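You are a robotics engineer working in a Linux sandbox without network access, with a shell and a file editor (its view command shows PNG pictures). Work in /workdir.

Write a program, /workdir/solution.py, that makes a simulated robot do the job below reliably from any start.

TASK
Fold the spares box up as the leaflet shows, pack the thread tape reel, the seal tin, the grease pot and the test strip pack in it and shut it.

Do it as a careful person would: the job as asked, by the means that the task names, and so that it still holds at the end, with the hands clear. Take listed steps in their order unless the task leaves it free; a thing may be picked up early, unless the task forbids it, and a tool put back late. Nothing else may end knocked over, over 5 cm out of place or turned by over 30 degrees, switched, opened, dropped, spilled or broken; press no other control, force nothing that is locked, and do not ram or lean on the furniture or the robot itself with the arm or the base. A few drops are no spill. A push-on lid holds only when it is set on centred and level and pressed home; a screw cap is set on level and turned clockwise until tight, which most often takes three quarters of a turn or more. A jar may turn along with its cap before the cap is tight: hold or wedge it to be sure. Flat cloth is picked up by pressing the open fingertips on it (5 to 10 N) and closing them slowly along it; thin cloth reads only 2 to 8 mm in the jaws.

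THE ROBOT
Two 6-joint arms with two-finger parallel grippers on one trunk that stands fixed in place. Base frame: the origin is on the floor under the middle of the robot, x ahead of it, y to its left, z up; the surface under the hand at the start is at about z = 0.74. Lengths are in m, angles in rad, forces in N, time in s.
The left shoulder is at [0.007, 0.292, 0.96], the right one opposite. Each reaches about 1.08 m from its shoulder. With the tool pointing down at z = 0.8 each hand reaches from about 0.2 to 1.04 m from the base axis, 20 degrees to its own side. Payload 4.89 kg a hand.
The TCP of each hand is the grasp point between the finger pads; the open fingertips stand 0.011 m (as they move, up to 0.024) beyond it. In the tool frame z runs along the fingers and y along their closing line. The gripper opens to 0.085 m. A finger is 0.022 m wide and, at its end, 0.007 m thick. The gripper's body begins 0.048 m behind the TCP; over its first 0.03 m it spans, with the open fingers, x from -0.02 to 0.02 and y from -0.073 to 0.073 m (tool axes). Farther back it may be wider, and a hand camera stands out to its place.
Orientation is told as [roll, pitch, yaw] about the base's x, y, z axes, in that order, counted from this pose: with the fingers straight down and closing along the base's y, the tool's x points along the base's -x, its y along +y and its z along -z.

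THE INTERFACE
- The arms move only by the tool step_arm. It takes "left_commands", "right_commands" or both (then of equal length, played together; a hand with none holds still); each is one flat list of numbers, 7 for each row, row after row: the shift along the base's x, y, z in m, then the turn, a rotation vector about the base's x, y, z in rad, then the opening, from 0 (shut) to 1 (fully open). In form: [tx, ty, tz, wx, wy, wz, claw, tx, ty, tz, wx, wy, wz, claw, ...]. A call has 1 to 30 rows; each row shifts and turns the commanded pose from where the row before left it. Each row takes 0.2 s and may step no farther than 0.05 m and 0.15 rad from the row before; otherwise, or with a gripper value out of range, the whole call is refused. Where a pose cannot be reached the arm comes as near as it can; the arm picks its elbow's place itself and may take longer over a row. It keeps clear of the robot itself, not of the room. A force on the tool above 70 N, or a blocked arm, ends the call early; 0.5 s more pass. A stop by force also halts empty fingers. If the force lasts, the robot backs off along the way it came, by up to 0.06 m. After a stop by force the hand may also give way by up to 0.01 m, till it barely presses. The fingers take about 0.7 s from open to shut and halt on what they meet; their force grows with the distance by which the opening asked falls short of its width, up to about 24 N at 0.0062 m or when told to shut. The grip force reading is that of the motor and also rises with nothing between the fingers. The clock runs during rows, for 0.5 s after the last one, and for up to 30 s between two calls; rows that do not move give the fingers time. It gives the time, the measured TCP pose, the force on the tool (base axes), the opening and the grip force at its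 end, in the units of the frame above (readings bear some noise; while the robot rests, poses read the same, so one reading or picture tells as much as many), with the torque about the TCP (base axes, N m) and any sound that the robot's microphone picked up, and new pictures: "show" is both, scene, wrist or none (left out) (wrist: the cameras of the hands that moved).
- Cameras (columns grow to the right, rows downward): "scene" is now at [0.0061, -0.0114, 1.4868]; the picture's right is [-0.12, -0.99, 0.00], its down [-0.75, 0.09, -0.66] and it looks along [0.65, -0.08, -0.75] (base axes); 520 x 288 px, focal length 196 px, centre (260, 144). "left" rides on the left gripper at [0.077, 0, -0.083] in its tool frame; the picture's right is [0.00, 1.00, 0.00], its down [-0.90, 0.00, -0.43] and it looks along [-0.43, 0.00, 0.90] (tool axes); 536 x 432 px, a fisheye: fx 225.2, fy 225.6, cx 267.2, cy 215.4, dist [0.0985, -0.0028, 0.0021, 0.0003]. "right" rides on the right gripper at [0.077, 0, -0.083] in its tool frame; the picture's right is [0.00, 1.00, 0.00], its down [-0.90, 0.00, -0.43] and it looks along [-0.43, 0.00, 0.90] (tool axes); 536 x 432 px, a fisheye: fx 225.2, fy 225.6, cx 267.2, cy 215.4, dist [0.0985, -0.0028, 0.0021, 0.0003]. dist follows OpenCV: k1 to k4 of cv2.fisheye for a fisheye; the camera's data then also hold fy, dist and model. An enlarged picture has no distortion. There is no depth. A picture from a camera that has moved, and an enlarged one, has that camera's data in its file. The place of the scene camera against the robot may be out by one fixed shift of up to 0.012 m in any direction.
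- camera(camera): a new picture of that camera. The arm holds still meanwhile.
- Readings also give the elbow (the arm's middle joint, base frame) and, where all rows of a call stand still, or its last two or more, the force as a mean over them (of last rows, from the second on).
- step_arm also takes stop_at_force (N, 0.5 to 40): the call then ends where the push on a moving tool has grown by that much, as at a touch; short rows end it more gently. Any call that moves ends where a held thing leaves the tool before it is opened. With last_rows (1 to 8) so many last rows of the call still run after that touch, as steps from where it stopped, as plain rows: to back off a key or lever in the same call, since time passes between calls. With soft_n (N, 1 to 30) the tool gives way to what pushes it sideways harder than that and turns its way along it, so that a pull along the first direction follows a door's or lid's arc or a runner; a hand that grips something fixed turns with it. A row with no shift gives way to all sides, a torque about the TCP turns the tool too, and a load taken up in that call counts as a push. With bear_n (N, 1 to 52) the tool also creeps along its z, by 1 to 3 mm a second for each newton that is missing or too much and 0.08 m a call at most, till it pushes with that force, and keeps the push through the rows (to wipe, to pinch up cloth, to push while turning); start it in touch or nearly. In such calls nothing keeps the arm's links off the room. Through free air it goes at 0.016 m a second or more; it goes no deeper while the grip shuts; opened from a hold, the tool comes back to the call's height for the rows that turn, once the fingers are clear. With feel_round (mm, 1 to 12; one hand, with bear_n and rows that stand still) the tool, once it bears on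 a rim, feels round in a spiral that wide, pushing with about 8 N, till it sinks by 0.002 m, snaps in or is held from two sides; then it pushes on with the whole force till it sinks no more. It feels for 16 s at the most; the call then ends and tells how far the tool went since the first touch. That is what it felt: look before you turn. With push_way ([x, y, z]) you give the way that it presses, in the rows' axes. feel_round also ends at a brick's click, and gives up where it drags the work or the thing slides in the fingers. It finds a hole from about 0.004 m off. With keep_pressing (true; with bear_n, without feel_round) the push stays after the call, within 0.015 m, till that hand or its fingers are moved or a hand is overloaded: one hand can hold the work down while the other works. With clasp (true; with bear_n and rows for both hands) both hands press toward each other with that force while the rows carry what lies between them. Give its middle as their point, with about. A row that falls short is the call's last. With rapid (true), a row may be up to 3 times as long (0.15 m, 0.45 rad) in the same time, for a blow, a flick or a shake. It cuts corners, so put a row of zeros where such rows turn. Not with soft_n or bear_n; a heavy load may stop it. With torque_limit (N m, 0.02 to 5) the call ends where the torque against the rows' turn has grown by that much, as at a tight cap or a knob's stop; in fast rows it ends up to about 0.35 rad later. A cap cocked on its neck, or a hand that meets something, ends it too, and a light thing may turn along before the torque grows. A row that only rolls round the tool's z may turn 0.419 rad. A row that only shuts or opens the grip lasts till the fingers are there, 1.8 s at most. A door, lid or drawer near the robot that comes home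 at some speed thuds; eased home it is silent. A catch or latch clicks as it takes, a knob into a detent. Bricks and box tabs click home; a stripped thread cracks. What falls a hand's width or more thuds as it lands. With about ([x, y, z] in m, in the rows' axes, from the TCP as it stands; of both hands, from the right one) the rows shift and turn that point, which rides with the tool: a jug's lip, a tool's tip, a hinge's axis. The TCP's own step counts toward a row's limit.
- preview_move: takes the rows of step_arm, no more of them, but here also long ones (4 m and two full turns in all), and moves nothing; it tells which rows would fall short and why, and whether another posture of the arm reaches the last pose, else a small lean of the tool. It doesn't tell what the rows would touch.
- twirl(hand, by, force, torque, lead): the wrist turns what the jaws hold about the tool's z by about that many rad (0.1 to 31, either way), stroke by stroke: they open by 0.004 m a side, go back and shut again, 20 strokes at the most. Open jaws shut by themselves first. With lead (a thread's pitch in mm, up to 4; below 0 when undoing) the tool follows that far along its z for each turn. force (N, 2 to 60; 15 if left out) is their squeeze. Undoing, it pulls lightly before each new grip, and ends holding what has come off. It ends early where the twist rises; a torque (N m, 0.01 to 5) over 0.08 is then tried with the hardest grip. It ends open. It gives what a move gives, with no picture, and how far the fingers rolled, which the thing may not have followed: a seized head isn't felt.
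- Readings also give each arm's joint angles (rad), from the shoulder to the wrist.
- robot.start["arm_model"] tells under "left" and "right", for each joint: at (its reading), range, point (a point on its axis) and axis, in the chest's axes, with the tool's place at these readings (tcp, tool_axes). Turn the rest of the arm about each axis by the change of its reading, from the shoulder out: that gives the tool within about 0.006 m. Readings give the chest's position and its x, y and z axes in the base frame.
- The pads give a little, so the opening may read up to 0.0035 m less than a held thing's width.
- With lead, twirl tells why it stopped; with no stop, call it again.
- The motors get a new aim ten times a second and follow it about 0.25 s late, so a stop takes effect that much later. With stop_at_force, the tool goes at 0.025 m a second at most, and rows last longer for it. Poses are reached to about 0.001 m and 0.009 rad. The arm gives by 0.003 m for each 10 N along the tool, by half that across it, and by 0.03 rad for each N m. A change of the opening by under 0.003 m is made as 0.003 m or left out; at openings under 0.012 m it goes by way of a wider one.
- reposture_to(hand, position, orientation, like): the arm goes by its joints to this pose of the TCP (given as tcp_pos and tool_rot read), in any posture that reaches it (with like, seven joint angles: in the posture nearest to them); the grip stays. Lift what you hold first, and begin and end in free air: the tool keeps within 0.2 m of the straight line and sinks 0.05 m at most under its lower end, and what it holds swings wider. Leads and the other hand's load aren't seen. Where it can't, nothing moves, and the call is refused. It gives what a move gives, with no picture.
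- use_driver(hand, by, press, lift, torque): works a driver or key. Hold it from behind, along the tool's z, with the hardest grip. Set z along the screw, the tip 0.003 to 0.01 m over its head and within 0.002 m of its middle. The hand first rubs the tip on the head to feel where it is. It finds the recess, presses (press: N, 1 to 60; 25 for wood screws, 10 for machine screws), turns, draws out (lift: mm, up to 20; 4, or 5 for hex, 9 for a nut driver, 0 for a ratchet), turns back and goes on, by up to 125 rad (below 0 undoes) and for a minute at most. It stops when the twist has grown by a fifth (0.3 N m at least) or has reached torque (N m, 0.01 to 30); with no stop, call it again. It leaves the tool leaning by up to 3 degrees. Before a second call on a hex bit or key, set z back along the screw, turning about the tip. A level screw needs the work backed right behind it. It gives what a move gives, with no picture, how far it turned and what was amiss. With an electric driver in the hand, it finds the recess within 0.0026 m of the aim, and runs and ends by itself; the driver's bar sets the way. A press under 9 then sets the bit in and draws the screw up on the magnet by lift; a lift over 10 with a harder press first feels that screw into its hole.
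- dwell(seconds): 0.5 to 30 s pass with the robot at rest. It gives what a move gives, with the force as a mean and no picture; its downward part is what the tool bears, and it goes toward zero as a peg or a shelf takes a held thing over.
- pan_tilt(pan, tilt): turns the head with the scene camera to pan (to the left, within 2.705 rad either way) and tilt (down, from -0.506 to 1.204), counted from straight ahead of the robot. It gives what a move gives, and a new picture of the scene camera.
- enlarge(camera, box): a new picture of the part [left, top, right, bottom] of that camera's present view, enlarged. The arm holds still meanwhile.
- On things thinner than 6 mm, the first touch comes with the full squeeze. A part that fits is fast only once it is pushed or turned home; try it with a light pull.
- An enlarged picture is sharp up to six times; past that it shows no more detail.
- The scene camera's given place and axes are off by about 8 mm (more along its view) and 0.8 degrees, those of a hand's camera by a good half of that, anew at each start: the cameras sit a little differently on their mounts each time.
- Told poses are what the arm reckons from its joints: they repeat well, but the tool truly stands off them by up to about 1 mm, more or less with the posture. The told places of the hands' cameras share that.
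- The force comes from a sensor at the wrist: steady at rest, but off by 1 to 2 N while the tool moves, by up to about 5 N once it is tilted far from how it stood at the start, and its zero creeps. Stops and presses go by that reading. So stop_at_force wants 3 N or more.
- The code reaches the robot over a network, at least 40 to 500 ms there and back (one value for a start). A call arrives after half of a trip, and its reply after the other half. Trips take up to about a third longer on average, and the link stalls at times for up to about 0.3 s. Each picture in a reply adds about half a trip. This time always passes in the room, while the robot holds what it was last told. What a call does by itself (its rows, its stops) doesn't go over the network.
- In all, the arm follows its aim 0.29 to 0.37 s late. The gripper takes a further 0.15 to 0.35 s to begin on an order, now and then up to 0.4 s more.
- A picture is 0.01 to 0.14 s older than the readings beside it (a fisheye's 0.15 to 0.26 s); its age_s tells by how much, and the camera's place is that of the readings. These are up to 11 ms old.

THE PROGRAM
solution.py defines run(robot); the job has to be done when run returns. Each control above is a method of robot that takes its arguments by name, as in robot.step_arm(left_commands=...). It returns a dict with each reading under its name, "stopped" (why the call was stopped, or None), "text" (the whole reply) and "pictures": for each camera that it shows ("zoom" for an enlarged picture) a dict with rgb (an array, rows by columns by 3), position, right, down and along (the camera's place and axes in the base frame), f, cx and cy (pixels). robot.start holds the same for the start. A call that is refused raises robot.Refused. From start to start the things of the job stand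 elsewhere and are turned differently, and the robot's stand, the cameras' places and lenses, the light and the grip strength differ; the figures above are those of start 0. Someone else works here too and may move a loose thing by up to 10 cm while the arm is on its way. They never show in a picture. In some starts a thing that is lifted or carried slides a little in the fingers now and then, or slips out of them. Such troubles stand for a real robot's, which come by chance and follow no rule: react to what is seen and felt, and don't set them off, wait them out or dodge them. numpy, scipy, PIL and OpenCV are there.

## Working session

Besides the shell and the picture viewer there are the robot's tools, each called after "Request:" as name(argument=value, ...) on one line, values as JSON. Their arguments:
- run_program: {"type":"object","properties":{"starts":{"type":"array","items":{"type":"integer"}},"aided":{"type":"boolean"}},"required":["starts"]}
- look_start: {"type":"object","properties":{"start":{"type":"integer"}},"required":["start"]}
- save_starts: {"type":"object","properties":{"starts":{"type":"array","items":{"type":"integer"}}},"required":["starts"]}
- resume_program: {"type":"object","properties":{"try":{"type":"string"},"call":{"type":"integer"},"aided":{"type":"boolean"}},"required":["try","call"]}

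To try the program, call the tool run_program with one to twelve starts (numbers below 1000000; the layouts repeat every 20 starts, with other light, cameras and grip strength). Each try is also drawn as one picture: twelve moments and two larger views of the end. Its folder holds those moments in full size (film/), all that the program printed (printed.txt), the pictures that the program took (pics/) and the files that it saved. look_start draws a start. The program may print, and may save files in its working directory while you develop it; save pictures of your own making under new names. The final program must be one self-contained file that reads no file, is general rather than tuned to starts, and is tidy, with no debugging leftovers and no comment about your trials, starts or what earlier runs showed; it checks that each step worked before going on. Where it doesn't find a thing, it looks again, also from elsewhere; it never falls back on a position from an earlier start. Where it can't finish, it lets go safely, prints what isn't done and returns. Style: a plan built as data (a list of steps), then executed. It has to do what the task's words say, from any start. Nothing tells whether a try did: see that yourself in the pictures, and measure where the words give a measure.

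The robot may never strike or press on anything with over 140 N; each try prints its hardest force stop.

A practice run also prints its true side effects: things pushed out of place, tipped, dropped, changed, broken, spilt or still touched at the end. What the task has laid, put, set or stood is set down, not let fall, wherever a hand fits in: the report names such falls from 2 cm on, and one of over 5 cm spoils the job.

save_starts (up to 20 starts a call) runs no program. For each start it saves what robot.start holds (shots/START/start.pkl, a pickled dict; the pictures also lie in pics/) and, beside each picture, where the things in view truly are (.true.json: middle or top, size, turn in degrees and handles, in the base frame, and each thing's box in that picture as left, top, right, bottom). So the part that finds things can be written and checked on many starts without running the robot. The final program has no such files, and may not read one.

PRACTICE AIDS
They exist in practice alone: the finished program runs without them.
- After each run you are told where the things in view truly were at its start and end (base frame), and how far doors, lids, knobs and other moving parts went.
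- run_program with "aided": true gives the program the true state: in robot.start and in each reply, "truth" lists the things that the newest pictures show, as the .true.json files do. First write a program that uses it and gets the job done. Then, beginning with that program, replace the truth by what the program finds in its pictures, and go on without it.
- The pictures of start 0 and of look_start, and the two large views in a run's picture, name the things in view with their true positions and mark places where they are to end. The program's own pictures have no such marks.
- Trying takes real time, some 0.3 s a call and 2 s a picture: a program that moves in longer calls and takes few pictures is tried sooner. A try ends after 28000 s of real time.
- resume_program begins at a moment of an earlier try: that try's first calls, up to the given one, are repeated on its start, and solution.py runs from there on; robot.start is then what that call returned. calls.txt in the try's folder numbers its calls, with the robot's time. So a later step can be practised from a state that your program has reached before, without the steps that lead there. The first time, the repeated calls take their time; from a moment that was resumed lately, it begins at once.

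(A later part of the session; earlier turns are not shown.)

```bash
cd /workdir && ls && wc -l src/*.py
```

```text
__pycache__
arm.py
clr.py
dbg.py
e1.py
e2.py
e3.py
e4.py
e5.py
e6.py
e7.py
e8.py
e9.py
e_front.py
e_roll1.py
e_roll2.py
e_sides.py
ed.py
ev.py
last.sh
lg.sh
lk.py
mk.py
mk.sh
mock.py
mont.py
ov.py
p1.py
pics
runs
shots
show_truth.py
solution.py
src
start0
t1.py
t2.py
t3.py
t4.py
t5.py
t6.py
t7.py
t8.py
tv.py
v
vis.py
x0.py
x1.py
x2.py
x3.py
xlib.py
  145 src/a_geom.py
  263 src/b_vision.py
  110 src/c_arms.py
  534 src/d_job.py
   98 src/e_plan.py
 1150 total
```

```bash
cd /workdir && cat src/a_geom.py src/b_vision.py
```

```text
"""Fold the spares box, pack the four spares in it and shut it.

Lengths are in mm and angles in degrees. World points are the robot's base frame with z counted
from the table top. The box frame has its origin in the middle of the box's floor, y toward the
lid and z up.
"""
import itertools
import re
from collections import namedtuple

import cv2
import numpy as np
from scipy.spatial.transform import Rotation

TABLE = np.array([0.0, 0.0, 740.0])
X, Y, Z = np.eye(3)
HANDS = ("left", "right")
SIDE = {"left": 1, "right": -1}
OTHER = {"left": "right", "right": "left"}


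class Trouble(Exception):
    """A step did not work out."""


def cos(a):
    return np.cos(np.radians(a))


def sin(a):
    return np.sin(np.radians(a))


def wrap(angle, period=360):
    return (angle + period / 2) % period - period / 2


def unit(v):
    return v / (np.linalg.norm(v, axis=-1, keepdims=True) + 1e-12)


def turn(axis, angle):
    return cv2.Rodrigues(np.radians(angle) * np.asarray(axis, float))[0]


def heading(azimuth):
    return np.array([cos(azimuth), sin(azimuth), 0.0])


# ------------------------------------------------------------------------------ the box

CARD = 2.9
HALF_WIDTH, HALF_DEPTH, WALL = 81.5, 71.5, 47.0
LID_HALF, FLAP_CREASE = 77.3, 252.0

# A panel's outline is given on the flat blank and begins with the two ends of its crease.
# `folds` numbers those of its edges that are creases over their whole length.
Panel = namedtuple("Panel", "parent outline folds")


def make_panels():
    def strip(y0, y1, half):
        return [(-half, y0), (half, y0), (half, y1), (-half, y1)]

    def both_halves(points):
        return [(-points[0][0], points[0][1])] + points + [(-x, y) for x, y in points[:0:-1]]

    panels = {
        "floor": Panel(None, strip(-HALF_DEPTH, HALF_DEPTH, HALF_WIDTH), (0, 1, 2, 3)),
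        "front wall": Panel("floor", strip(-HALF_DEPTH, -118.5, 83), (0, 2)),
        "wall top": Panel("front wall", strip(-118.5, -125.3, 79), (0, 2)),
        "inner wall": Panel("wall top", both_halves(
            [(79, -125.3), (76.5, -169.5), (62, -169.5), (61, -172), (29, -172), (28, -169.5)]), (0,)),
        "back wall": Panel("floor", strip(HALF_DEPTH, 118.5, HALF_WIDTH), (0, 2)),
        "lid": Panel("back wall", strip(118.5, FLAP_CREASE, LID_HALF), (0, 1, 2, 3)),
        "flap": Panel("lid", both_halves([(73, FLAP_CREASE), (61.5, 291.5)]), (0,)),
    }
    for side, sign in (("near", -1), ("far", 1)):
        for name, parent, outline in (
                ("side", "floor", [(HALF_WIDTH, -68), (HALF_WIDTH, 68), (128.5, 68), (128.5, -68)]),
                ("front ear", side + " side", [(84.5, -68), (127, -68), (127, -105), (117, -127), (84.5, -127)]),
                ("back ear", side + " side", [(84.5, 68), (127, 68), (127, 101), (116.5, 123), (84.5, 123)]),
                ("wing", "lid", [(LID_HALF, 124.5), (LID_HALF, 246), (115.5, 230), (115.5, 169), (102, 141), (84, 125.5)])):
            folds = (0, 1, 3) if name == "side" else (0,)
            panels[f"{side} {name}"] = Panel(parent, [(sign * x, y) for x, y in outline], folds)
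    return panels


PANELS = make_panels()


def edge_samples(panel, spacing=4.0):
    """Points along a panel's edges, their outward normals and whether they lie on a crease."""
    corners = np.array([(x, y, CARD / 2) for x, y in panel.outline])
    ends = np.roll(corners, -1, axis=0)
    winding = np.sign(np.cross(corners, ends)[:, 2].sum())
    points, normals, creases = [], [], []
    for i, (a, b) in enumerate(zip(corners, ends)):
        length = np.linalg.norm(b - a)
        for d in np.arange(3.0, length - 2.0, spacing):
            points.append(a + (b - a) * d / length)
            normals.append(np.cross(b - a, Z) * winding / length)
            creases.append(i in panel.folds)
    return np.array(points), np.array(normals), np.array(creases)


EDGES = {name: edge_samples(panel) for name, panel in PANELS.items()}


def panel_mask(panel):
    mask = np.zeros((640, 640), np.uint8)
    return cv2.fillPoly(mask, [np.round(np.array(panel.outline) + 320).astype(np.int32)], 1) > 0


MASKS = {name: panel_mask(panel) for name, panel in PANELS.items()}


def panel_frames(box):
    """Rotation and shift of every panel, for a box given as {x, y, yaw, and each crease's angle}."""
    frames = {"floor": (turn(Z, box["yaw"]), np.array([box["x"], box["y"], 0.0]))}
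    for name, panel in PANELS.items():
        if panel.parent:
            pivot = np.array([*panel.outline[0], CARD / 2])
            fold = turn(np.cross(Z, EDGES[name][1][0]), box[name])
            rot, shift = frames[panel.parent]
            frames[name] = (rot @ fold, shift + rot @ (pivot - fold @ pivot))
    return frames


def card_on_rays(frames, eye, points):
    """For the rays from the eye through the points: is there card before them, and behind them?"""
    before = np.zeros(len(points), bool)
    behind = before.copy()
    reach = np.linalg.norm(points - eye, axis=1)
    rays = (points - eye) / reach[:, None]
    for name, (rot, shift) in frames.items():
        origin, ways = (eye - shift) @ rot, rays @ rot
        depth = (CARD / 2 - origin[2]) / (ways[:, 2] + 1e-12)
        cells = np.clip(origin[:2] + ways[:, :2] * depth[:, None] + 320.5, 0, 639).astype(int)
        hit = MASKS[name][cells[:, 1], cells[:, 0]] & (depth > 0)
        before |= hit & (depth < reach)
        behind |= hit & (depth >= reach)
    return before, behind


# ------------------------------------------------------------------------------ seeing

class Camera:
    """What is learnt of a camera: its mounting error (3 shifts, 3 turns) and its colour cast."""

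    def __init__(self):
        self.error, self.cast = np.zeros(6), np.ones(3)


class View:
    """A picture with its camera."""

    def __init__(self, picture, camera):
        self.data, self.camera = picture, camera
        self.told_eye = 1000 * np.asarray(picture["position"], float) - TABLE
        self.told_axes = np.array([picture[k] for k in ("right", "down", "along")], float).T
        self.rgb = cv2.GaussianBlur((np.asarray(picture["rgb"]) / camera.cast).astype(np.float32), (0, 0), 0.6)
        red, green, blue = self.rgb.transpose(2, 0, 1)
        # The blue print on the lid counts as card.
        red = np.maximum(red, np.minimum(red + 3 * (blue - 1.1 * green), blue))
        self.white = np.log(np.minimum(red, blue) + 60)
        self.tinted = ((red < 0.84 * green) | (blue < 0.7 * red)).astype(np.float32)
        self.black = (green < 0.22 * np.percentile(green, 97)).astype(np.float32)

    def pose(self):
        error = self.camera.error
        return self.told_eye + self.told_axes @ error[:3], self.told_axes @ turn(error[3:], 1)

    def project(self, points):
        eye, axes = self.pose()
        local, d = (points - eye) @ axes, self.data
        if d.get("model") == "fisheye":
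            r = np.hypot(local[..., 0], local[..., 1]) + 1e-9
            theta = np.arctan2(r, local[..., 2])
            scale = theta * np.polyval([*d["dist"][::-1], 1.0], theta ** 2) / r
        else:
            scale = 1 / np.maximum(local[..., 2], 1.0)
        return local[..., :2] * scale[..., None] * (d["f"], d.get("fy") or d["f"]) + (d["cx"], d["cy"]) - 0.5

    @staticmethod
    def sample(image, pixels):
        """Values at a 2-D array of pixel positions; NaN outside the picture."""
        if not pixels.size:
            return np.zeros(pixels.shape[:2])
        return cv2.remap(image, pixels.astype(np.float32), None, cv2.INTER_LINEAR,
                         borderMode=cv2.BORDER_CONSTANT, borderValue=(np.nan,) * 3)

    def from_above(self, image, middle, half, step, z):
        """The picture laid out on the level plane at height z, and the world point of each cell."""
        xs, ys = (m + np.arange(-h, h + step / 2, step) for m, h in zip(middle, half))
        grid = np.stack([*np.meshgrid(xs, ys), np.full((len(ys), len(xs)), float(z))], -1)
        return self.sample(image, self.project(grid)), grid


class Outline:
    """The places where one view should see the white card end, for a box in a given state.

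    White ends at the table and at the card's dark cut edges; beyond a cut edge it may begin again.
    """

    def __init__(self, view, box, names=tuple(PANELS)):
        self.view = view
        eye, frames = view.pose()[0], panel_frames(box)
        flat, normals, creases = (np.concatenate([EDGES[n][i] for n in names] * 2) for i in range(3))
        self.owners = np.concatenate([[list(PANELS).index(n)] * len(EDGES[n][0]) for n in names] * 2)
        rot, shift = self.carriers(frames)
        near = np.arange(len(flat)) < len(flat) / 2
        sight = unit(np.einsum("nij,ni->nj", rot, eye - shift) - flat)
        on_cut, on_face = np.sum(sight * normals, 1), np.abs(sight[:, 2])
        face, sign = np.sign(sight[:, 2:]) * Z, np.where(near, 1, -1)[:, None]
        self.flat = flat + sign * face * CARD / 2
        across = sign * np.einsum("nij,nj->ni", rot, unit(on_face[:, None] * normals - on_cut[:, None] * face))
        points = self.points(frames)
        pixels = view.project(points)
        per_mm = view.project(points + across) - pixels
        cut_shows = ~creases & (on_cut > 0.4)
        keep = (near | cut_shows) & (np.linalg.norm(per_mm, axis=1) > 0.2)
        keep &= view.sample(view.black, np.array([pixels - 4 * per_mm, pixels + 4 * per_mm])).min(0) < 0.5
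        points, across = points[keep], across[keep]
        hidden = card_on_rays(frames, eye, points + 4 * unit(eye - points))[0]
        card_inside, card_outside = (np.logical_or(*card_on_rays(frames, eye, points + d * across)) for d in (-3, 4.5))
        keep[keep] = ~hidden & card_inside & (cut_shows[keep] | ~card_outside)
        self.flat, self.owners, self.pixels, self.per_mm = self.flat[keep], self.owners[keep], pixels[keep], per_mm[keep]

    def carriers(self, frames):
        return [np.array([frames[name][i] for name in PANELS])[self.owners] for i in range(2)]

    def points(self, frames):
        rot, shift = self.carriers(frames)
        return np.einsum("nij,nj->ni", rot, self.flat) + shift

    def evidence(self):
        """Points for each edge that is there, less points for those missing or lying on the bare table."""
        contrast = self.contrast(self.pixels + np.array([-0.7, 0, 0.7])[:, None, None] * self.per_mm).max(0)
        tinted = self.view.sample(self.view.tinted, (self.pixels - 3 * self.per_mm)[None])[0] > 0.5
        return np.where(tinted, -1.0, np.clip(contrast / 0.2, 0, 1) - 0.35).sum()

    def contrast(self, pixels):
        """How much darker it gets across the edge at pixels[trial, sample]."""
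        step = unit(self.per_mm) * np.maximum(np.linalg.norm(self.per_mm, axis=1, keepdims=True), 1.0)
        inside, outside = (self.view.sample(self.view.white, pixels + s * step) for s in (-1, 1))
        return np.nan_to_num(inside - outside)

    def match(self, reach):
        """Offset (mm) from each sample to the nearest clear edge, and how much that counts."""
        offsets = np.linspace(-reach, reach, 31)
        contrast = self.contrast(self.pixels + offsets[:, None, None] * self.per_mm)
        best = np.argmax(contrast * (1 - 0.15 * (offsets[:, None] / reach) ** 4), axis=0)
        strength = contrast[best, np.arange(len(best))] * (best > 0) * (best < len(offsets) - 1)
        return offsets[best], np.clip((strength - 0.04) / 0.1, 0, 1)

    def offsets(self, frames):
        """How far (mm) the samples have moved across their edges once the panels stand at `frames`."""
        moved = self.view.project(self.points(frames)) - self.pixels
        return np.sum(moved * self.per_mm, 1) / np.sum(self.per_mm ** 2, 1)


def fit_box(views, box, spreads, reaches=(5, 3, 2), errors=()):
    """Fit the named numbers of the box, and the given camera errors, to the edges in the views.

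    `spreads` tells how far each number may be off. Returns the box and the share of its edges
    that were found.
    """
    box, names = dict(box), list(spreads)
    values = np.concatenate([[box[n] for n in names], *errors])
    prior = np.concatenate([values[:len(names)], np.zeros(6 * len(errors))])
    stiffness = 2.0 / np.array([*spreads.values(), *[8, 8, 8, 0.8, 0.8, 0.8] * len(errors)])

    def adopt(v):
        box.update(zip(names, v))
        for error, part in zip(errors, v[len(names):].reshape(-1, 6)):
            error[:] = part
        frames = panel_frames(box)
        return np.concatenate([outline.offsets(frames) for outline in outlines])

    for reach in reaches:
        outlines = [Outline(view, box) for view in views]
        seen, trust = (np.concatenate(a) for a in zip(*[outline.match(reach) for outline in outlines]))
        slopes = np.array([adopt(values + 0.05 * e) / 0.05 for e in np.eye(len(values))]).T
        step = np.zeros(len(values))
        for scale in reach * np.array([1, 0.6, 0.4, 0.3, 0.3]):
            weights = trust / (1 + ((seen - slopes @ step) / scale) ** 2) ** 2
            step = np.linalg.solve(slopes.T * weights @ slopes + np.diag(stiffness ** 2),
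                                   slopes.T @ (weights * seen) + stiffness ** 2 * (prior - values))
        values = values + step
        misses = seen - adopt(values)
    return box, np.sum(trust * (np.abs(misses) < 1.2)) / max(len(trust), 1)


def search_box(view, box, middle, half, yaws, step=4.0):
    """Coarse pose of the box: where its silhouette best matches something white on the table."""
    image, grid = view.from_above(view.white, middle, np.add(half, 320), step, 0)
    image = np.nan_to_num(np.clip(image, *np.nanpercentile(image, (15, 97))), nan=np.nanmedian(image))
    eye, size, best = view.pose()[0], int(320 / step), (-np.inf,)
    for yaw in yaws:
        shape = np.zeros((2 * size + 1,) * 2, np.float32)
        for name, (rot, shift) in panel_frames({**box, "x": middle[0], "y": middle[1], "yaw": yaw}).items():
            corners = np.array([(x, y, CARD) for x, y in PANELS[name].outline]) @ rot.T + shift
            cast = eye + (corners - eye) * (eye[2] / (eye[2] - corners[:, 2:]))
            cv2.fillPoly(shape, [np.round((cast[:, :2] - middle) / step + size).astype(np.int32)], 1.0)
        score = cv2.matchTemplate(image.astype(np.float32), shape - cv2.blur(shape, (7, 7)), cv2.TM_CCORR)
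        _, peak, _, (col, row) = cv2.minMaxLoc(score)
        best = max(best, (peak, *grid[row + size, col + size, :2], yaw))
    return {**box, "x": best[1], "y": best[2], "yaw": float(best[3])}


def scan_creases(views, box, creases):
    """The angles of the creases at which the edges of their panels, and of those on them, show best."""
    names = [name for name, panel in PANELS.items() if name in creases or panel.parent in creases]
    angles = range(-3, 125, 3) if len(creases) == 1 else range(0, 101, 4)
    states = (dict(zip(creases, choice)) for choice in itertools.product(angles, repeat=len(creases)))
    return max(states, key=lambda state: sum(Outline(view, {**box, **state}, names).evidence() for view in views))


# `size` is the width that the jaws take, the length and the height, and `squeeze` how far under
# that width they are told to shut. `hue` is the range of hues of the item's top. `place` is its
# spot in the box and `spin` the hand's spin as it is set down there.
Item = namedtuple("Item", "size squeeze hue place spin")
ITEMS = {
    "seal tin": Item((46, 46, 18), 5, (335, 375), (-32, -27), 90),
    "test strip pack": Item((36, 70, 17), 3, (105, 158), (33, -21), 0),
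    "thread tape reel": Item((52, 52, 17), 4, (205, 245), (-29, 28), 90),
    "grease pot": Item((40, 40, 19), 4, (42, 72), (35, 28), 90),
}
Sighting = namedtuple("Sighting", "point yaw score")
MAT_DEPTH = 345


def colour_mask(view, hue, saturation):
    hsv = cv2.cvtColor(view.rgb, cv2.COLOR_RGB2HSV)
    in_range = ((hsv[..., 0] - hue[0]) % 360 < hue[1] - hue[0]) & (hsv[..., 2] > 30)
    return np.float32(in_range * np.clip(0.5 + (hsv[..., 1] - saturation) / 0.3, 0, 1))


def learn_cast(view, box):
    """Read the camera's colour cast off the white floor of the box."""
    floor = view.from_above(np.float32(view.data["rgb"]), (box["x"], box["y"]), (60, 60), 4, CARD)[0].reshape(-1, 3)
    floor = floor[floor.min(axis=1) > 90]
    if len(floor) > 50:
        view.camera.cast = np.median(floor / floor.mean(axis=1, keepdims=True), axis=0)


def edge_field(image):
    """Each cell's edge as a vector at twice its angle, so that either contrast counts alike."""
    gradient = cv2.Sobel(image, -1, 1, 0) + 1j * cv2.Sobel(image, -1, 0, 1)
    field = np.nan_to_num(np.sum(gradient ** 2, axis=2)) / (np.nansum(np.abs(gradient) ** 2, axis=2) + 90 ** 2)
    return np.float32(np.dstack([field.real, field.imag]))


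def top_shape(item, yaw, step):
    """The item's top, turned by the yaw, as the distance of each cell from its outline."""
    width, length = item.size[:2]
    cells = int((0.55 * length + 9) / step)
    y, x = step * np.mgrid[-cells:cells + 1, -cells:cells + 1]
    if width == length:
        return np.hypot(x, y) - width / 2
    return np.maximum(abs(x * cos(yaw) + y * sin(yaw)) - length / 2, abs(y * cos(yaw) - x * sin(yaw)) - width / 2)


def find_item(view, item, middle, half, foot):
    """Where the outline and the colour of the item's top fit the picture best, or None."""
    step, z = 1.0 if half < 200 else 2.0, foot + item.size[2]
    image, grid = view.from_above(view.rgb, middle[:2], (half + 50,) * 2, step, z)
    edges = edge_field(image)
    paint = np.nan_to_num(view.sample(colour_mask(view, item.hue, 0.42), view.project(grid)))
    sightings = []
    for yaw in range(0, 180, 3) if item.size[0] != item.size[1] else [0]:
        distance = top_shape(item, yaw, step)
        outline = edge_field(np.float32(np.dstack([100 * np.clip(distance / step, -0.5, 0.5)] * 3)))
        inside, around = distance < 0, (distance > 3) & (distance < 9)
        shape = cv2.matchTemplate(edges, outline / np.linalg.norm(outline, axis=2).sum(), cv2.TM_CCORR)
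        colour = cv2.matchTemplate(paint, np.float32(inside / inside.sum() - around / around.sum()), cv2.TM_CCORR)
        _, score, _, (col, row) = cv2.minMaxLoc((shape + 0.5 * colour) * (colour > 0.1))
        sightings.append(Sighting(grid[row + len(distance) // 2, col + len(distance) // 2], yaw, score))
    return max((seen for seen in sightings if seen.score > 0.5), key=lambda seen: seen.score, default=None)


def find_mat(view):
    """The middle of the green cutting mat along x, or None."""
    mask, grid = view.from_above(colour_mask(view, (148, 178), 0.2), (650, 0), (400, 330), 4, 0)
    green = np.minimum(np.sum(mask > 0.5, axis=0), 25) / 25
    cover = np.convolve(green, np.ones(MAT_DEPTH // 4), "same") / (MAT_DEPTH // 4)
    return grid[0, np.argmax(cover), 0] if cover.max() > 0.45 else None


class Eyes:
    """Takes pictures with the three cameras."""

    def __init__(self, robot):
        self.robot = robot
        self.cameras = {name: Camera() for name in ("scene", *HANDS)}
        self.overview = self.view("scene")

    def view(self, camera):
        return View(self.robot.camera(camera=camera)["pictures"][camera], self.cameras[camera])

    def close_up(self, point, half_width):
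        """The scene camera's enlarged picture of the surroundings of a world point."""
        size = np.array(self.overview.white.shape[::-1])
        half = self.overview.data["f"] * half_width / np.linalg.norm(point - self.overview.told_eye) * size / size[0]
        middle = np.clip(self.overview.project(point), half, size - half)
        part = [int(edge) for edge in (*(middle - half), *(middle + half))]
        return View(self.robot.enlarge(camera="scene", box=part)["pictures"]["zoom"], self.cameras["scene"])
```

```bash
cd /workdir && cat src/c_arms.py src/e_plan.py
```

```text
# ------------------------------------------------------------------------------ moving

TIP = 24.0
FINGER = 11.0
FULL_OPENING = 85.0
ROW_TIME = 0.2
SHOULDER = 290.0


def pose(point, lean=(0, 0), spin=0.0, opening=0.0):
    """A hand: where its shut fingertips would be, its lean along x and y, its spin and its opening."""
    return np.array([*point, *lean[:2], spin, opening], float)


def shifted(p, shift):
    return p + pose(shift)


def turned(p, yaw):
    rot = turn(Z, yaw)
    return pose(rot @ p[:3], rot[:2, :2] @ p[3:5], p[5] + yaw, p[6])


def leaning(lean):
    return turn((-lean[1], lean[0], 0), 1)


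def attitude(p):
    return leaning(p[3:5]) @ turn(Z, p[5])


def shortening(opening):
    """How far the fingertips draw back as the jaws open."""
    return 0.942 * (57.0 - np.sqrt(57.15 ** 2 - (opening / 2 - 5.1) ** 2))


def command_row(a, b):
    """The row of step_arm that leads from one pose to the next."""
    shift = b[:3] - a[:3] + TIP * (attitude(b) - attitude(a))[:, 2]
    rotation = Rotation.from_matrix(attitude(b) @ attitude(a).T).as_rotvec()
    return [float(v) for v in (*shift / 1000, *rotation, b[6] / FULL_OPENING)]


def between(start, end, speed, rate):
    """Evenly spaced pairs of poses that lead both hands from `start` to `end`."""
    change = end - start
    seconds = max(np.linalg.norm(change[:, :3], axis=1).max() / speed,
                  *(np.degrees(Rotation.from_matrix(attitude(b) @ attitude(a).T).magnitude()) * 100 / rate
                    for part in (0, 0.5, 1) for a, b in zip(start + part * change, start + (part + 0.01) * change)))
    count = max(1, int(np.ceil(seconds / ROW_TIME - 1e-6)))
    pairs = np.linspace(start, end, count + 1)[1:]
    pairs[..., 6] = end[:, 6]
    return list(pairs)


class Arms:
    """Leads both hands through world poses."""

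    def __init__(self, robot):
        self.robot, self.reply, self.clicks = robot, robot.start, 0
        self.aims = np.array([pose((0, 0, 0), opening=FULL_OPENING)] * 2)
        self.aims = np.array([self.measured(hand) for hand in HANDS])

    def aim(self, hand):
        return self.aims[HANDS.index(hand)]

    def measured(self, hand):
        rot = Rotation.from_euler("xyz", self.reply[hand + "_tool_rot"]).as_matrix()
        up, aim = rot[:, 2], self.aim(hand)
        lean = unit(up[:2]) * np.degrees(np.arctan2(np.hypot(*up[:2]), up[2]))
        spun = leaning(lean).T @ rot
        spin = aim[5] + wrap(np.degrees(np.arctan2(spun[1, 0], spun[0, 0])) - aim[5])
        return pose(1000 * np.array(self.reply[hand + "_tcp_pos"]) - TABLE - TIP * up, lean, spin, aim[6])

    def opening(self, hand):
        return 1000 * self.reply[hand + "_opening"]

    def follow(self, paths, speed=200, rate=40, wait=0.0, **options):
        """Play each hand's list of poses. Tells whether a touch that was asked for ended it early."""
        pairs = [self.aims]
        for i in range(max(map(len, paths.values()))):
            end = [paths[hand][:i + 1][-1] if hand in paths else self.aim(hand) for hand in HANDS]
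            pairs += between(pairs[-1], np.array(end), speed, rate)
        pairs = pairs[1:] + pairs[-1:] * round(wait / ROW_TIME)
        while pairs:
            batch = [self.aims] + pairs[:30]
            commands = {hand + "_commands": [v for a, b in zip(batch, batch[1:]) for v in command_row(a[k], b[k])]
                        for k, hand in enumerate(HANDS)}
            self.reply = self.robot.step_arm(**commands, **options)
            self.clicks += sum(line.count("click") for line in re.findall(r"heard:.*", self.reply["text"]))
            short = re.search(r".*out of reach.*", self.reply["text"])
            stop = self.reply["stopped"] or short and short[0]
            if not stop:
                self.aims, pairs = batch[-1], pairs[30:]
                continue
            # A stop makes the measured poses the commanded ones.
            row = re.search(r"row (\d+)", stop)
            done = min(int(row[1]) if row else 1, len(batch) - 1)
            self.aims = batch[done]
            self.aims = np.array([self.measured(hand) for hand in HANDS])
            if "held thing" in stop:
                # Card that slides off an open finger is reported like this too, so the caller judges.
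                pairs = between(self.aims, batch[done], 200, 40) + pairs[done:]
            elif "stop_at_force" in options and not short:
                return True
            else:
                raise Trouble(stop)
        return False


# ------------------------------------------------------------------------------ the plan

# A step is done by `action(job, *arguments)` while `hold` pins the card down. It has worked when
# neither that nor `check(job)` raises Trouble.
Step = namedtuple("Step", "title action arguments hold check", defaults=((), None, None))


def stands(name, limits):
    """The check that a crease is seen within a range of angles."""
    return lambda job: job.check({name: limits})


def panel_step(name, hold, fold, limits):
    return Step(f"fold the {name}", fold_panel, (name, OTHER[hold.hand], fold), hold, stands(name, limits))


def ear_step(name, hold, corner, bend, limits):
    return Step(f"fold the {name} in", fold_ear, (name, OTHER[hold.hand], corner, bend), hold, stands(name, limits))


RIGHT_ON_FLOOR, LEFT_ON_FLOOR = Hold("right", -25, 32), Hold("left", 22, 32)
LEFT_ON_FRONT_WALL, RIGHT_ON_LID, RIGHT_IN_BOX = Hold("left", -89, 32), Hold("right", 151, 28), Hold("right", 5, 28)

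PLAN = [
    Step("find the blank and the spares", survey),
    Step("turn the blank square", square_up),
    Step("measure the blank", calibrate),
    panel_step("near side", RIGHT_ON_FLOOR, Fold(Crease(-HALF_WIDTH, 23, 180, 0), WALL, 20, -45, 152, (0, 6)), (74, 92)),
    panel_step("far side", RIGHT_ON_FLOOR, Fold(Crease(HALF_WIDTH, 23, 0, 0), WALL, 20, -15, 152, (0, 6)), (74, 92)),
    ear_step("far back ear", RIGHT_ON_FLOOR, (1, 1), 165, (85, 106)),
    ear_step("near back ear", RIGHT_ON_FLOOR, (-1, 1), 165, (85, 106)),
    ear_step("far front ear", LEFT_ON_FLOOR, (1, -1), 148, (68, 94)),
    ear_step("near front ear", LEFT_ON_FLOOR, (-1, -1), 148, (68, 94)),
    panel_step("inner wall", LEFT_ON_FRONT_WALL, Fold(Crease(0, -124, -90, 90), 45.5, 24, 0, 137, (0, -15)), (58, 90)),
    Step("raise the front wall", raise_front_wall, (), LEFT_ON_FLOOR, stands("front wall", (25, 62))),
    Step("roll the inner wall over and lock its tabs", roll_over, (), LEFT_ON_FLOOR, stands("front wall", (82, 96))),
    panel_step("near wing", RIGHT_ON_LID, Fold(Crease(-LID_HALF, 202, 180, 0), 35.7, 21, -16, 167, (0, 6)), (86, 104)),
    panel_step("far wing", RIGHT_ON_LID, Fold(Crease(LID_HALF, 202, 0, 0), 35.7, 21, -16, 167, (0, 6)), (86, 104)),
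    panel_step("flap", RIGHT_ON_LID, Fold(Crease(0, FLAP_CREASE, 90, -90), 38, 23, 0, 113, (0, 0)), (50, 76)),
    Step("raise the back wall", raise_back_wall, (), RIGHT_IN_BOX, stands("back wall", (25, 60))),
    *(Step(f"pack the {name}", pack, (name,)) for name in ITEMS),
    Step("count the spares", count_spares),
    Step("shut the lid", shut, check=check_shut),
]
TRIES = 4


def let_go(job):
    """Set down whatever is carried and take both hands off the work, the holding hand last."""
    if job.carried:
        set_down(job)
    last, job.held = job.held.hand if job.held else "left", None
    for hand in (OTHER[last], last):
        opening = job.arms.opening(hand)
        loose = opened(job.local(job.arms.measured(hand)), min(opening + 18, FULL_OPENING) if opening > 1.5 else 0)
        job.go(hand, [loose], speed=40, wait=0.8)
        job.go(hand, [shifted(loose, 6 * Z), shifted(loose, max(95 - loose[2], 20) * attitude(loose)[:, 2])], speed=100)
        if job.goal is not None:
            job.travel({hand: ASIDE[hand]})


def has_worked(job, step):
    """A second look, with the hands out of the way."""
    try:
        (step.check or Job.look)(job)
    except Trouble:
        return False
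    return bool(step.check)


def carry_out(job, step):
    """Do a step and check it, trying again where that fails. Tells whether it worked."""
    for job.attempt in range(TRIES):
        try:
            job.hold(step.hold)
            step.action(job, *step.arguments)
            if step.check:
                step.check(job)
            return True
        except (Trouble, job.arms.robot.Refused) as trouble:
            print(f"{step.title}: {trouble}")
        try:
            let_go(job)
        except (Trouble, job.arms.robot.Refused) as trouble:
            print(f"letting go: {trouble}")
        if has_worked(job, step):
            return True
    return False


def run(robot):
    job = Job(robot)
    for number, step in enumerate(PLAN):
        if not carry_out(job, step):
            print("Not done: " + "; ".join(left.title for left in PLAN[number:]) + ".")
            return
    print("The box is folded, packed and shut.")
```

```bash
cd /workdir && sed -n 1,290p src/d_job.py
```

```text
# ------------------------------------------------------------------------------ the work place

Hold = namedtuple("Hold", "hand y lean")
ASIDE = {"left": pose((0, 300, 170), (0, 25), -90, FULL_OPENING),
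         "right": pose((0, -190, 130), (0, -25), 90, FULL_OPENING)}
ROUGH_POSE = {"x": 30, "y": 30, "yaw": 10}
NEAR_POSE = {"x": 8, "y": 8, "yaw": 3}
MIDDLE = 59.0
HOLDING_FORCE = 45.0


class Job:
    """What is known of the box and the spares, and moves and looks in the box's frame."""

    def __init__(self, robot):
        self.arms, self.eyes = Arms(robot), Eyes(robot)
        self.box = dict.fromkeys(("x", "y", "yaw", *PANELS), 0.0)
        self.spares, self.bends = {}, {}
        self.goal = self.held = self.carried = None
        self.attempt = 0

    def world(self, p):
        return shifted(turned(p, self.box["yaw"]), (self.box["x"], self.box["y"], 0))

    def local(self, p):
        return turned(shifted(p, (-self.box["x"], -self.box["y"], 0)), -self.box["yaw"])

    def point(self, x, y, z):
        return self.world(pose((x, y, z)))[:3]

    def aim(self, hand):
        return self.local(self.arms.aim(hand))

    def tip(self, hand):
        return self.local(self.arms.measured(hand))[:3]

    def force(self, hand):
        return np.array(self.arms.reply[hand + "_contact_force"]) @ turn(Z, self.box["yaw"])

    def move(self, paths, **how):
        return self.arms.follow({hand: [self.world(p) for p in path] for hand, path in paths.items()}, **how)

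    def go(self, hand, path, **how):
        return self.move({hand: path}, **how)

    def travel(self, targets, height=78):
        """Take hands straight up, across and straight down to their targets."""
        def raised(p):
            return shifted(p, max(height - p[2], 0) * Z)

        self.move({hand: [raised(self.aim(hand)), raised(p), p] for hand, p in targets.items()})

    def hold(self, hold):
        """Pin the card to the table with one hand's shut fingers, or with none."""
        if hold == self.held:
            return
        if self.held and (not hold or hold.hand != self.held.hand):
            self.travel({self.held.hand: ASIDE[self.held.hand]})
        self.held = None
        if not hold:
            return
        hand, side = hold.hand, SIDE[hold.hand]
        above = pose((0, hold.y, 20), (0, side * hold.lean), -90 * side)
        self.travel({hand: shifted(above, 58 * Z)})
        self.look()
        self.travel({hand: above})
        self.go(hand, [shifted(above, (-5, 0, -28))], speed=30)
        if self.force(hand)[2] < 18 or self.tip(hand)[2] > 13:
            raise Trouble("the holding hand did not come to rest on the card")
        more = np.clip((HOLDING_FORCE - self.force(hand)[2]) / 2.1, 0, 9)
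        self.go(hand, [shifted(self.aim(hand), more * np.array([-0.25, 0, -1]))], speed=30)
        self.held = hold
        self.look()
        if np.linalg.norm(self.tip(hand)[:2] - above[:2]) > 12:
            raise Trouble("the box has moved from under the holding hand")

    def find_box(self, middle, half, yaws=range(-180, 180, 5)):
        """Search an enlarged scene picture for the box. Gives it and the share of its edges seen."""
        view = self.eyes.close_up(np.array([*middle[:2], 0]), 1.2 * half + 330)
        return fit_box([view], search_box(view, self.box, middle[:2], (half, half), yaws), ROUGH_POSE, (12, 8, 5, 3))

    def look(self, *creases):
        """Bring the box's place up to date, and measure the named creases afresh."""
        def settle(box):
            box = fit_box(views, box, NEAR_POSE, (8, 5, 3))[0]
            box.update(scan_creases(views, box, creases) if creases else {})
            return fit_box(views, box, {**NEAR_POSE, **{name: 4 for name in PANELS if box[name] > 15}}, (4, 3, 2))

        views = [self.eyes.close_up(self.point(0, MIDDLE, 20), 270), *map(self.eyes.view, HANDS)]
        fits = [settle(self.box)]
        for enough, reach, swing in ((0.35, 140, 45), (0.25, 240, 180)):
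            if max(fit[1] for fit in fits) < enough:
                yaws = self.box["yaw"] + np.arange(-swing, swing, 3)
                fits.append(settle(self.find_box(self.point(0, 0, 0), reach, yaws)[0]))
        box, share = max(fits, key=lambda fit: fit[1])
        if share < 0.25:
            raise Trouble("the box does not look as it should")
        self.box = box

    def check(self, wanted):
        """Look whether each crease stands within its wanted range of angles."""
        self.box.update({name: np.mean(limits) for name, limits in wanted.items()})
        self.look(*wanted)
        for name, (low, high) in wanted.items():
            if not low <= self.box[name] <= high:
                raise Trouble(f"the {name} stands at {self.box[name]:.0f} degrees")


# ------------------------------------------------------------------------------ getting ready

def survey(job):
    """Find the blank, the spares and the mat, and choose a spot with room to fold."""
    job.box, share = job.find_box((640, 30), 260)
    if share < 0.2:
        raise Trouble("the flat box was not found")
    middle = job.point(0, MIDDLE, 0)
    learn_cast(job.eyes.overview, job.box)
    for name in ITEMS:
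        find_spare(job, name)
    tray = np.mean([seen.point for seen in job.spares.values()], axis=0)
    mat = find_mat(job.eyes.close_up(middle, 450)) or middle[0]
    x = np.clip(620, mat - 35, mat + 35)
    job.goal = np.array([x, max(30, tray[1] + np.sqrt(max(460 ** 2 - (x - tray[0]) ** 2, 0))), 0])


def square_up(job):
    """Drag and turn the blank under a fingertip of each hand, till its lid points to the left.

    The card slips under the fingers, so they go farther than it has to.
    """
    def fingers(places):
        return {hand: [pose(middle + turn(Z, yaw) @ (0, reach, z), lean) for middle, yaw, z in places]
                for hand, reach, lean in (("left", 141, 15 * heading(150)), ("right", -154, 12 * heading(-135)))}

    for _ in range(8):
        middle, yaw = job.point(0, MIDDLE, 0), wrap(job.box["yaw"])
        if abs(yaw) < 6 and np.linalg.norm(job.goal - middle) < 20:
            return
        swing = np.clip(-yaw, -72, 72)
        first, last = np.clip((yaw - 0.17 * swing, yaw + 1.17 * swing), -110, 60)
        end = middle + (job.goal - middle) / 0.88
        job.arms.follow(fingers([(middle, first, 70)]))
        job.box = job.find_box(middle, 160)[0]
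        if np.linalg.norm(job.point(0, MIDDLE, 0) - middle) < 20 and abs(wrap(job.box["yaw"] - yaw)) < 8:
            job.arms.follow(fingers([(middle, first, 12)]))
            job.arms.follow(fingers([(middle, first, -8)]), speed=30, wait=0.2)
            job.arms.follow(fingers([(end, a, -8) for a in np.linspace(first, last, 12)]), speed=120)
            job.arms.follow(fingers([(end, last, 70)]))
            job.box = job.find_box(end, 160)[0]
    raise Trouble("the blank could not be turned square")


def calibrate(job):
    """See the flat blank from five places, which gives its exact pose and each camera's error."""
    views = []
    for x, y, z, lean, spin, opening in ((60, 150, 160, 0, 0, FULL_OPENING), (0, 120, 130, 15, -110, 0)):
        job.move({hand: [pose((x, MIDDLE + side * y, z), (0, side * lean), side * spin, opening)]
                  for hand, side in SIDE.items()}, wait=0.4)
        views += map(job.eyes.view, HANDS)
    job.box = job.find_box(job.point(0, 0, 0), 140)[0]
    scene = job.eyes.close_up(job.point(0, MIDDLE, 0), 280)
    errors = [camera.error for camera in job.eyes.cameras.values()]
    box = search_box(views[0], job.box, job.point(0, 0, 0)[:2], (50, 50), [job.box["yaw"]])
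    scene.camera.error[:3] += ((box["x"], box["y"], 0) - job.point(0, 0, 0)) @ scene.told_axes
    box, share = fit_box([*views, scene], box, ROUGH_POSE, (16, 12, 8, 5, 3, 3, 2), errors)
    if share < 0.55:
        for error in errors:
            error[:] = 0
        raise Trouble("the cameras do not agree on where the blank lies")
    job.box = box
    for view in (*views[:2], scene):
        learn_cast(view, box)


# ------------------------------------------------------------------------------ folding

class Crease(namedtuple("Crease", "x y azimuth spin")):
    """Poses of shut fingers whose side works on a panel; flat, the panel lies toward `azimuth`."""

    def at(self, out, z, tilt=0.0, ease=(0, 0), opening=0.0):
        """The fingers' inner corner `out` beyond the crease and at height z, leaning outward by `tilt`."""
        way = heading(self.azimuth)
        lean = tilt * way[:2] + ease
        return pose((self.x, self.y, z) + out * way + FINGER * leaning(lean) @ way, lean, self.spin, opening)

    def arc(self, radius, angles, tilt=0.0, ease=(0, 0)):
        """The corner on the panel's outer face as that swings through the angles."""
        half = CARD / 2
        return [self.at(r * cos(a) + half * sin(a), half + r * sin(a) - half * cos(a), tilt, ease)
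                for r, a in np.broadcast(radius, angles)]


def bend_for(job, name, bend):
    """Card springs back, so it is bent past its place; farther each time that it came back too far."""
    job.bends[name] = job.bends[name] + 9 * (job.box[name] > 0.3 * bend) if name in job.bends else bend
    return job.bends[name]


def pry(job, hand, crease, width, push):
    """Get a flat panel's edge off the table: press on its cut edge and take it up by friction."""
    def bitten(bite, z):
        # An arm that pulls toward its own shoulder rides up as it gives.
        return at(width - bite, table + z - max(ride * bite, ride * bite / 2), 2)

    def pressure():
        return (job.force(hand) - idle) @ way

    at, way, bite = crease.at, heading(crease.azimuth), 7.0
    job.travel({hand: at(width + 8, 20)})
    job.go(hand, [at(width + 8, 8)], wait=0.4)
    idle = job.force(hand)
    job.go(hand, [at(width + 8, -2.2)], speed=25, wait=0.2)
    table = job.tip(hand)[2] - 0.3
    ride = 0.33 * way @ unit(job.tip(hand) - job.local(pose((0, SIDE[hand] * SHOULDER, 0)))[:3])
    job.go(hand, [at(width + 7, table), at(width, table), bitten(bite, 0)], speed=30, wait=0.4)
    for z in (0, 3):
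        bite += np.clip((push - pressure()) / 2.2, 0, 6)
        job.go(hand, [bitten(bite, 0), bitten(bite, z)], speed=15, wait=0.4)
    if pressure() < 8:
        raise Trouble("the fingers did not meet the card's edge")
    bite += np.clip((push - pressure()) / 2, 0, 3)
    angles = np.arange(5, 51, 5)
    radii = width - bite * np.interp(angles, (25, 50), (1, 0.7))
    job.go(hand, [shifted(p, bitten(bite, 1.8)[2] * Z) for p in crease.arc(radii, angles, 2)], speed=25, wait=1.0)
    lifted = pressure() > 2.5
    job.go(hand, [at(width + 3, radii[-1] * sin(50))], speed=60)
    if not lifted:
        raise Trouble("the card's edge slipped off the fingers")


# How a flat panel of that `width` is folded: its edge is pried up with `push` N, `offset` along y
# from the crease's point, and it is bent to `bend` degrees with the hand leaning by `ease`.
Fold = namedtuple("Fold", "crease width push offset bend ease")


def fold_panel(job, name, hand, fold):
    """Raise a panel off the table, bend it over and wait for the crease to set."""
    crease, width, push, offset, bend, ease = fold
    at, radius = crease.at, 0.73 * width
    if job.box[name] < 10:
        pry(job, hand, crease._replace(y=crease.y + offset), width, push + 2 * job.attempt)
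        job.box[name] = 22
        job.go(hand, [at(width + 12, 25)], speed=100)
        job.look()
    else:
        job.travel({hand: at(width + 12, 25)})
    bend = bend_for(job, name, bend)
    under = [at(width + 6, 2), at(width - 4, 2), at(0.6 * width, 0.45 * width)]
    job.go(hand, under + crease.arc(radius, np.linspace(62, bend, 9), ease=ease), speed=60, wait=4.6)
    job.go(hand, crease.arc(radius, np.linspace(bend, 0.37 * bend, 6), ease=ease) + [at(width, 80, ease=ease)], speed=100)


def fold_ear(job, name, hand, corner, bend):
    """Sweep an ear round its upright crease; `corner` gives the signs of x and y there."""
    (sx, sy), radius = corner, 36.0
    slope = job.box[PANELS[name].parent] + 3
    pivot = np.array([sx * HALF_WIDTH, sy * 68, 0]) + 6 * sx * cos(slope) * X
    upright = pose(9 * Z, (0, 8 * SIDE[hand]), 0 if hand == "left" else 90)

    def at(angle):
        along = sy * cos(angle) * Y - sx * sin(slope) * sin(angle) * X
        normal = sy * sin(angle) * Y + sx * sin(slope) * cos(angle) * X
        clearance = CARD / 2 + np.abs(normal @ attitude(upright)[:, :2]) @ (FINGER, FINGER + 1)
        return shifted(upright, pivot + radius * along + clearance * normal)

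    bend = bend_for(job, name, bend)
    job.travel({hand: shifted(at(0), 22 * sx * X)})
    job.go(hand, [at(a) for a in np.linspace(0, bend, 11)], speed=70, wait=3.6)
    back = [at(a) for a in np.linspace(bend, 0.4 * bend, 6)]
    job.go(hand, back + [shifted(back[-1], 72 * Z)], speed=100)


def raise_front_wall(job):
    """Lift the front wall by the corner that the creased inner wall makes, and push it upright."""
    front = Crease(0, -HALF_DEPTH, -90, 90)
    job.travel({"right": front.at(88, 6)})
    job.go("right", [front.at(62, -0.3), front.at(47, -0.6)], speed=40, wait=0.2)
    job.go("right", front.arc(47, (10, 20, 30, 40)), speed=30)
    job.go("right", [front.at(20, 32), front.at(4, 32)], speed=40, wait=1)
    job.go("right", [front.at(30, 27), front.at(70, 30, 10), front.at(95, 60, 20)], speed=80)


def jaws(outer, inner):
    """The open right hand astride the front wall; its fingertips as (beyond the crease, height)."""
    (out, z), (across, rise) = np.mean([outer, inner], axis=0), np.subtract(inner, outer)
    opening = np.hypot(across, rise)
    p = pose((-30, -HALF_DEPTH - out, z), (-8, -np.degrees(np.arctan2(rise, -across))), 0, opening)
    p[5] = p[4] / 14
    return shifted(p, -shortening(opening) * attitude(p)[:, 2])
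```

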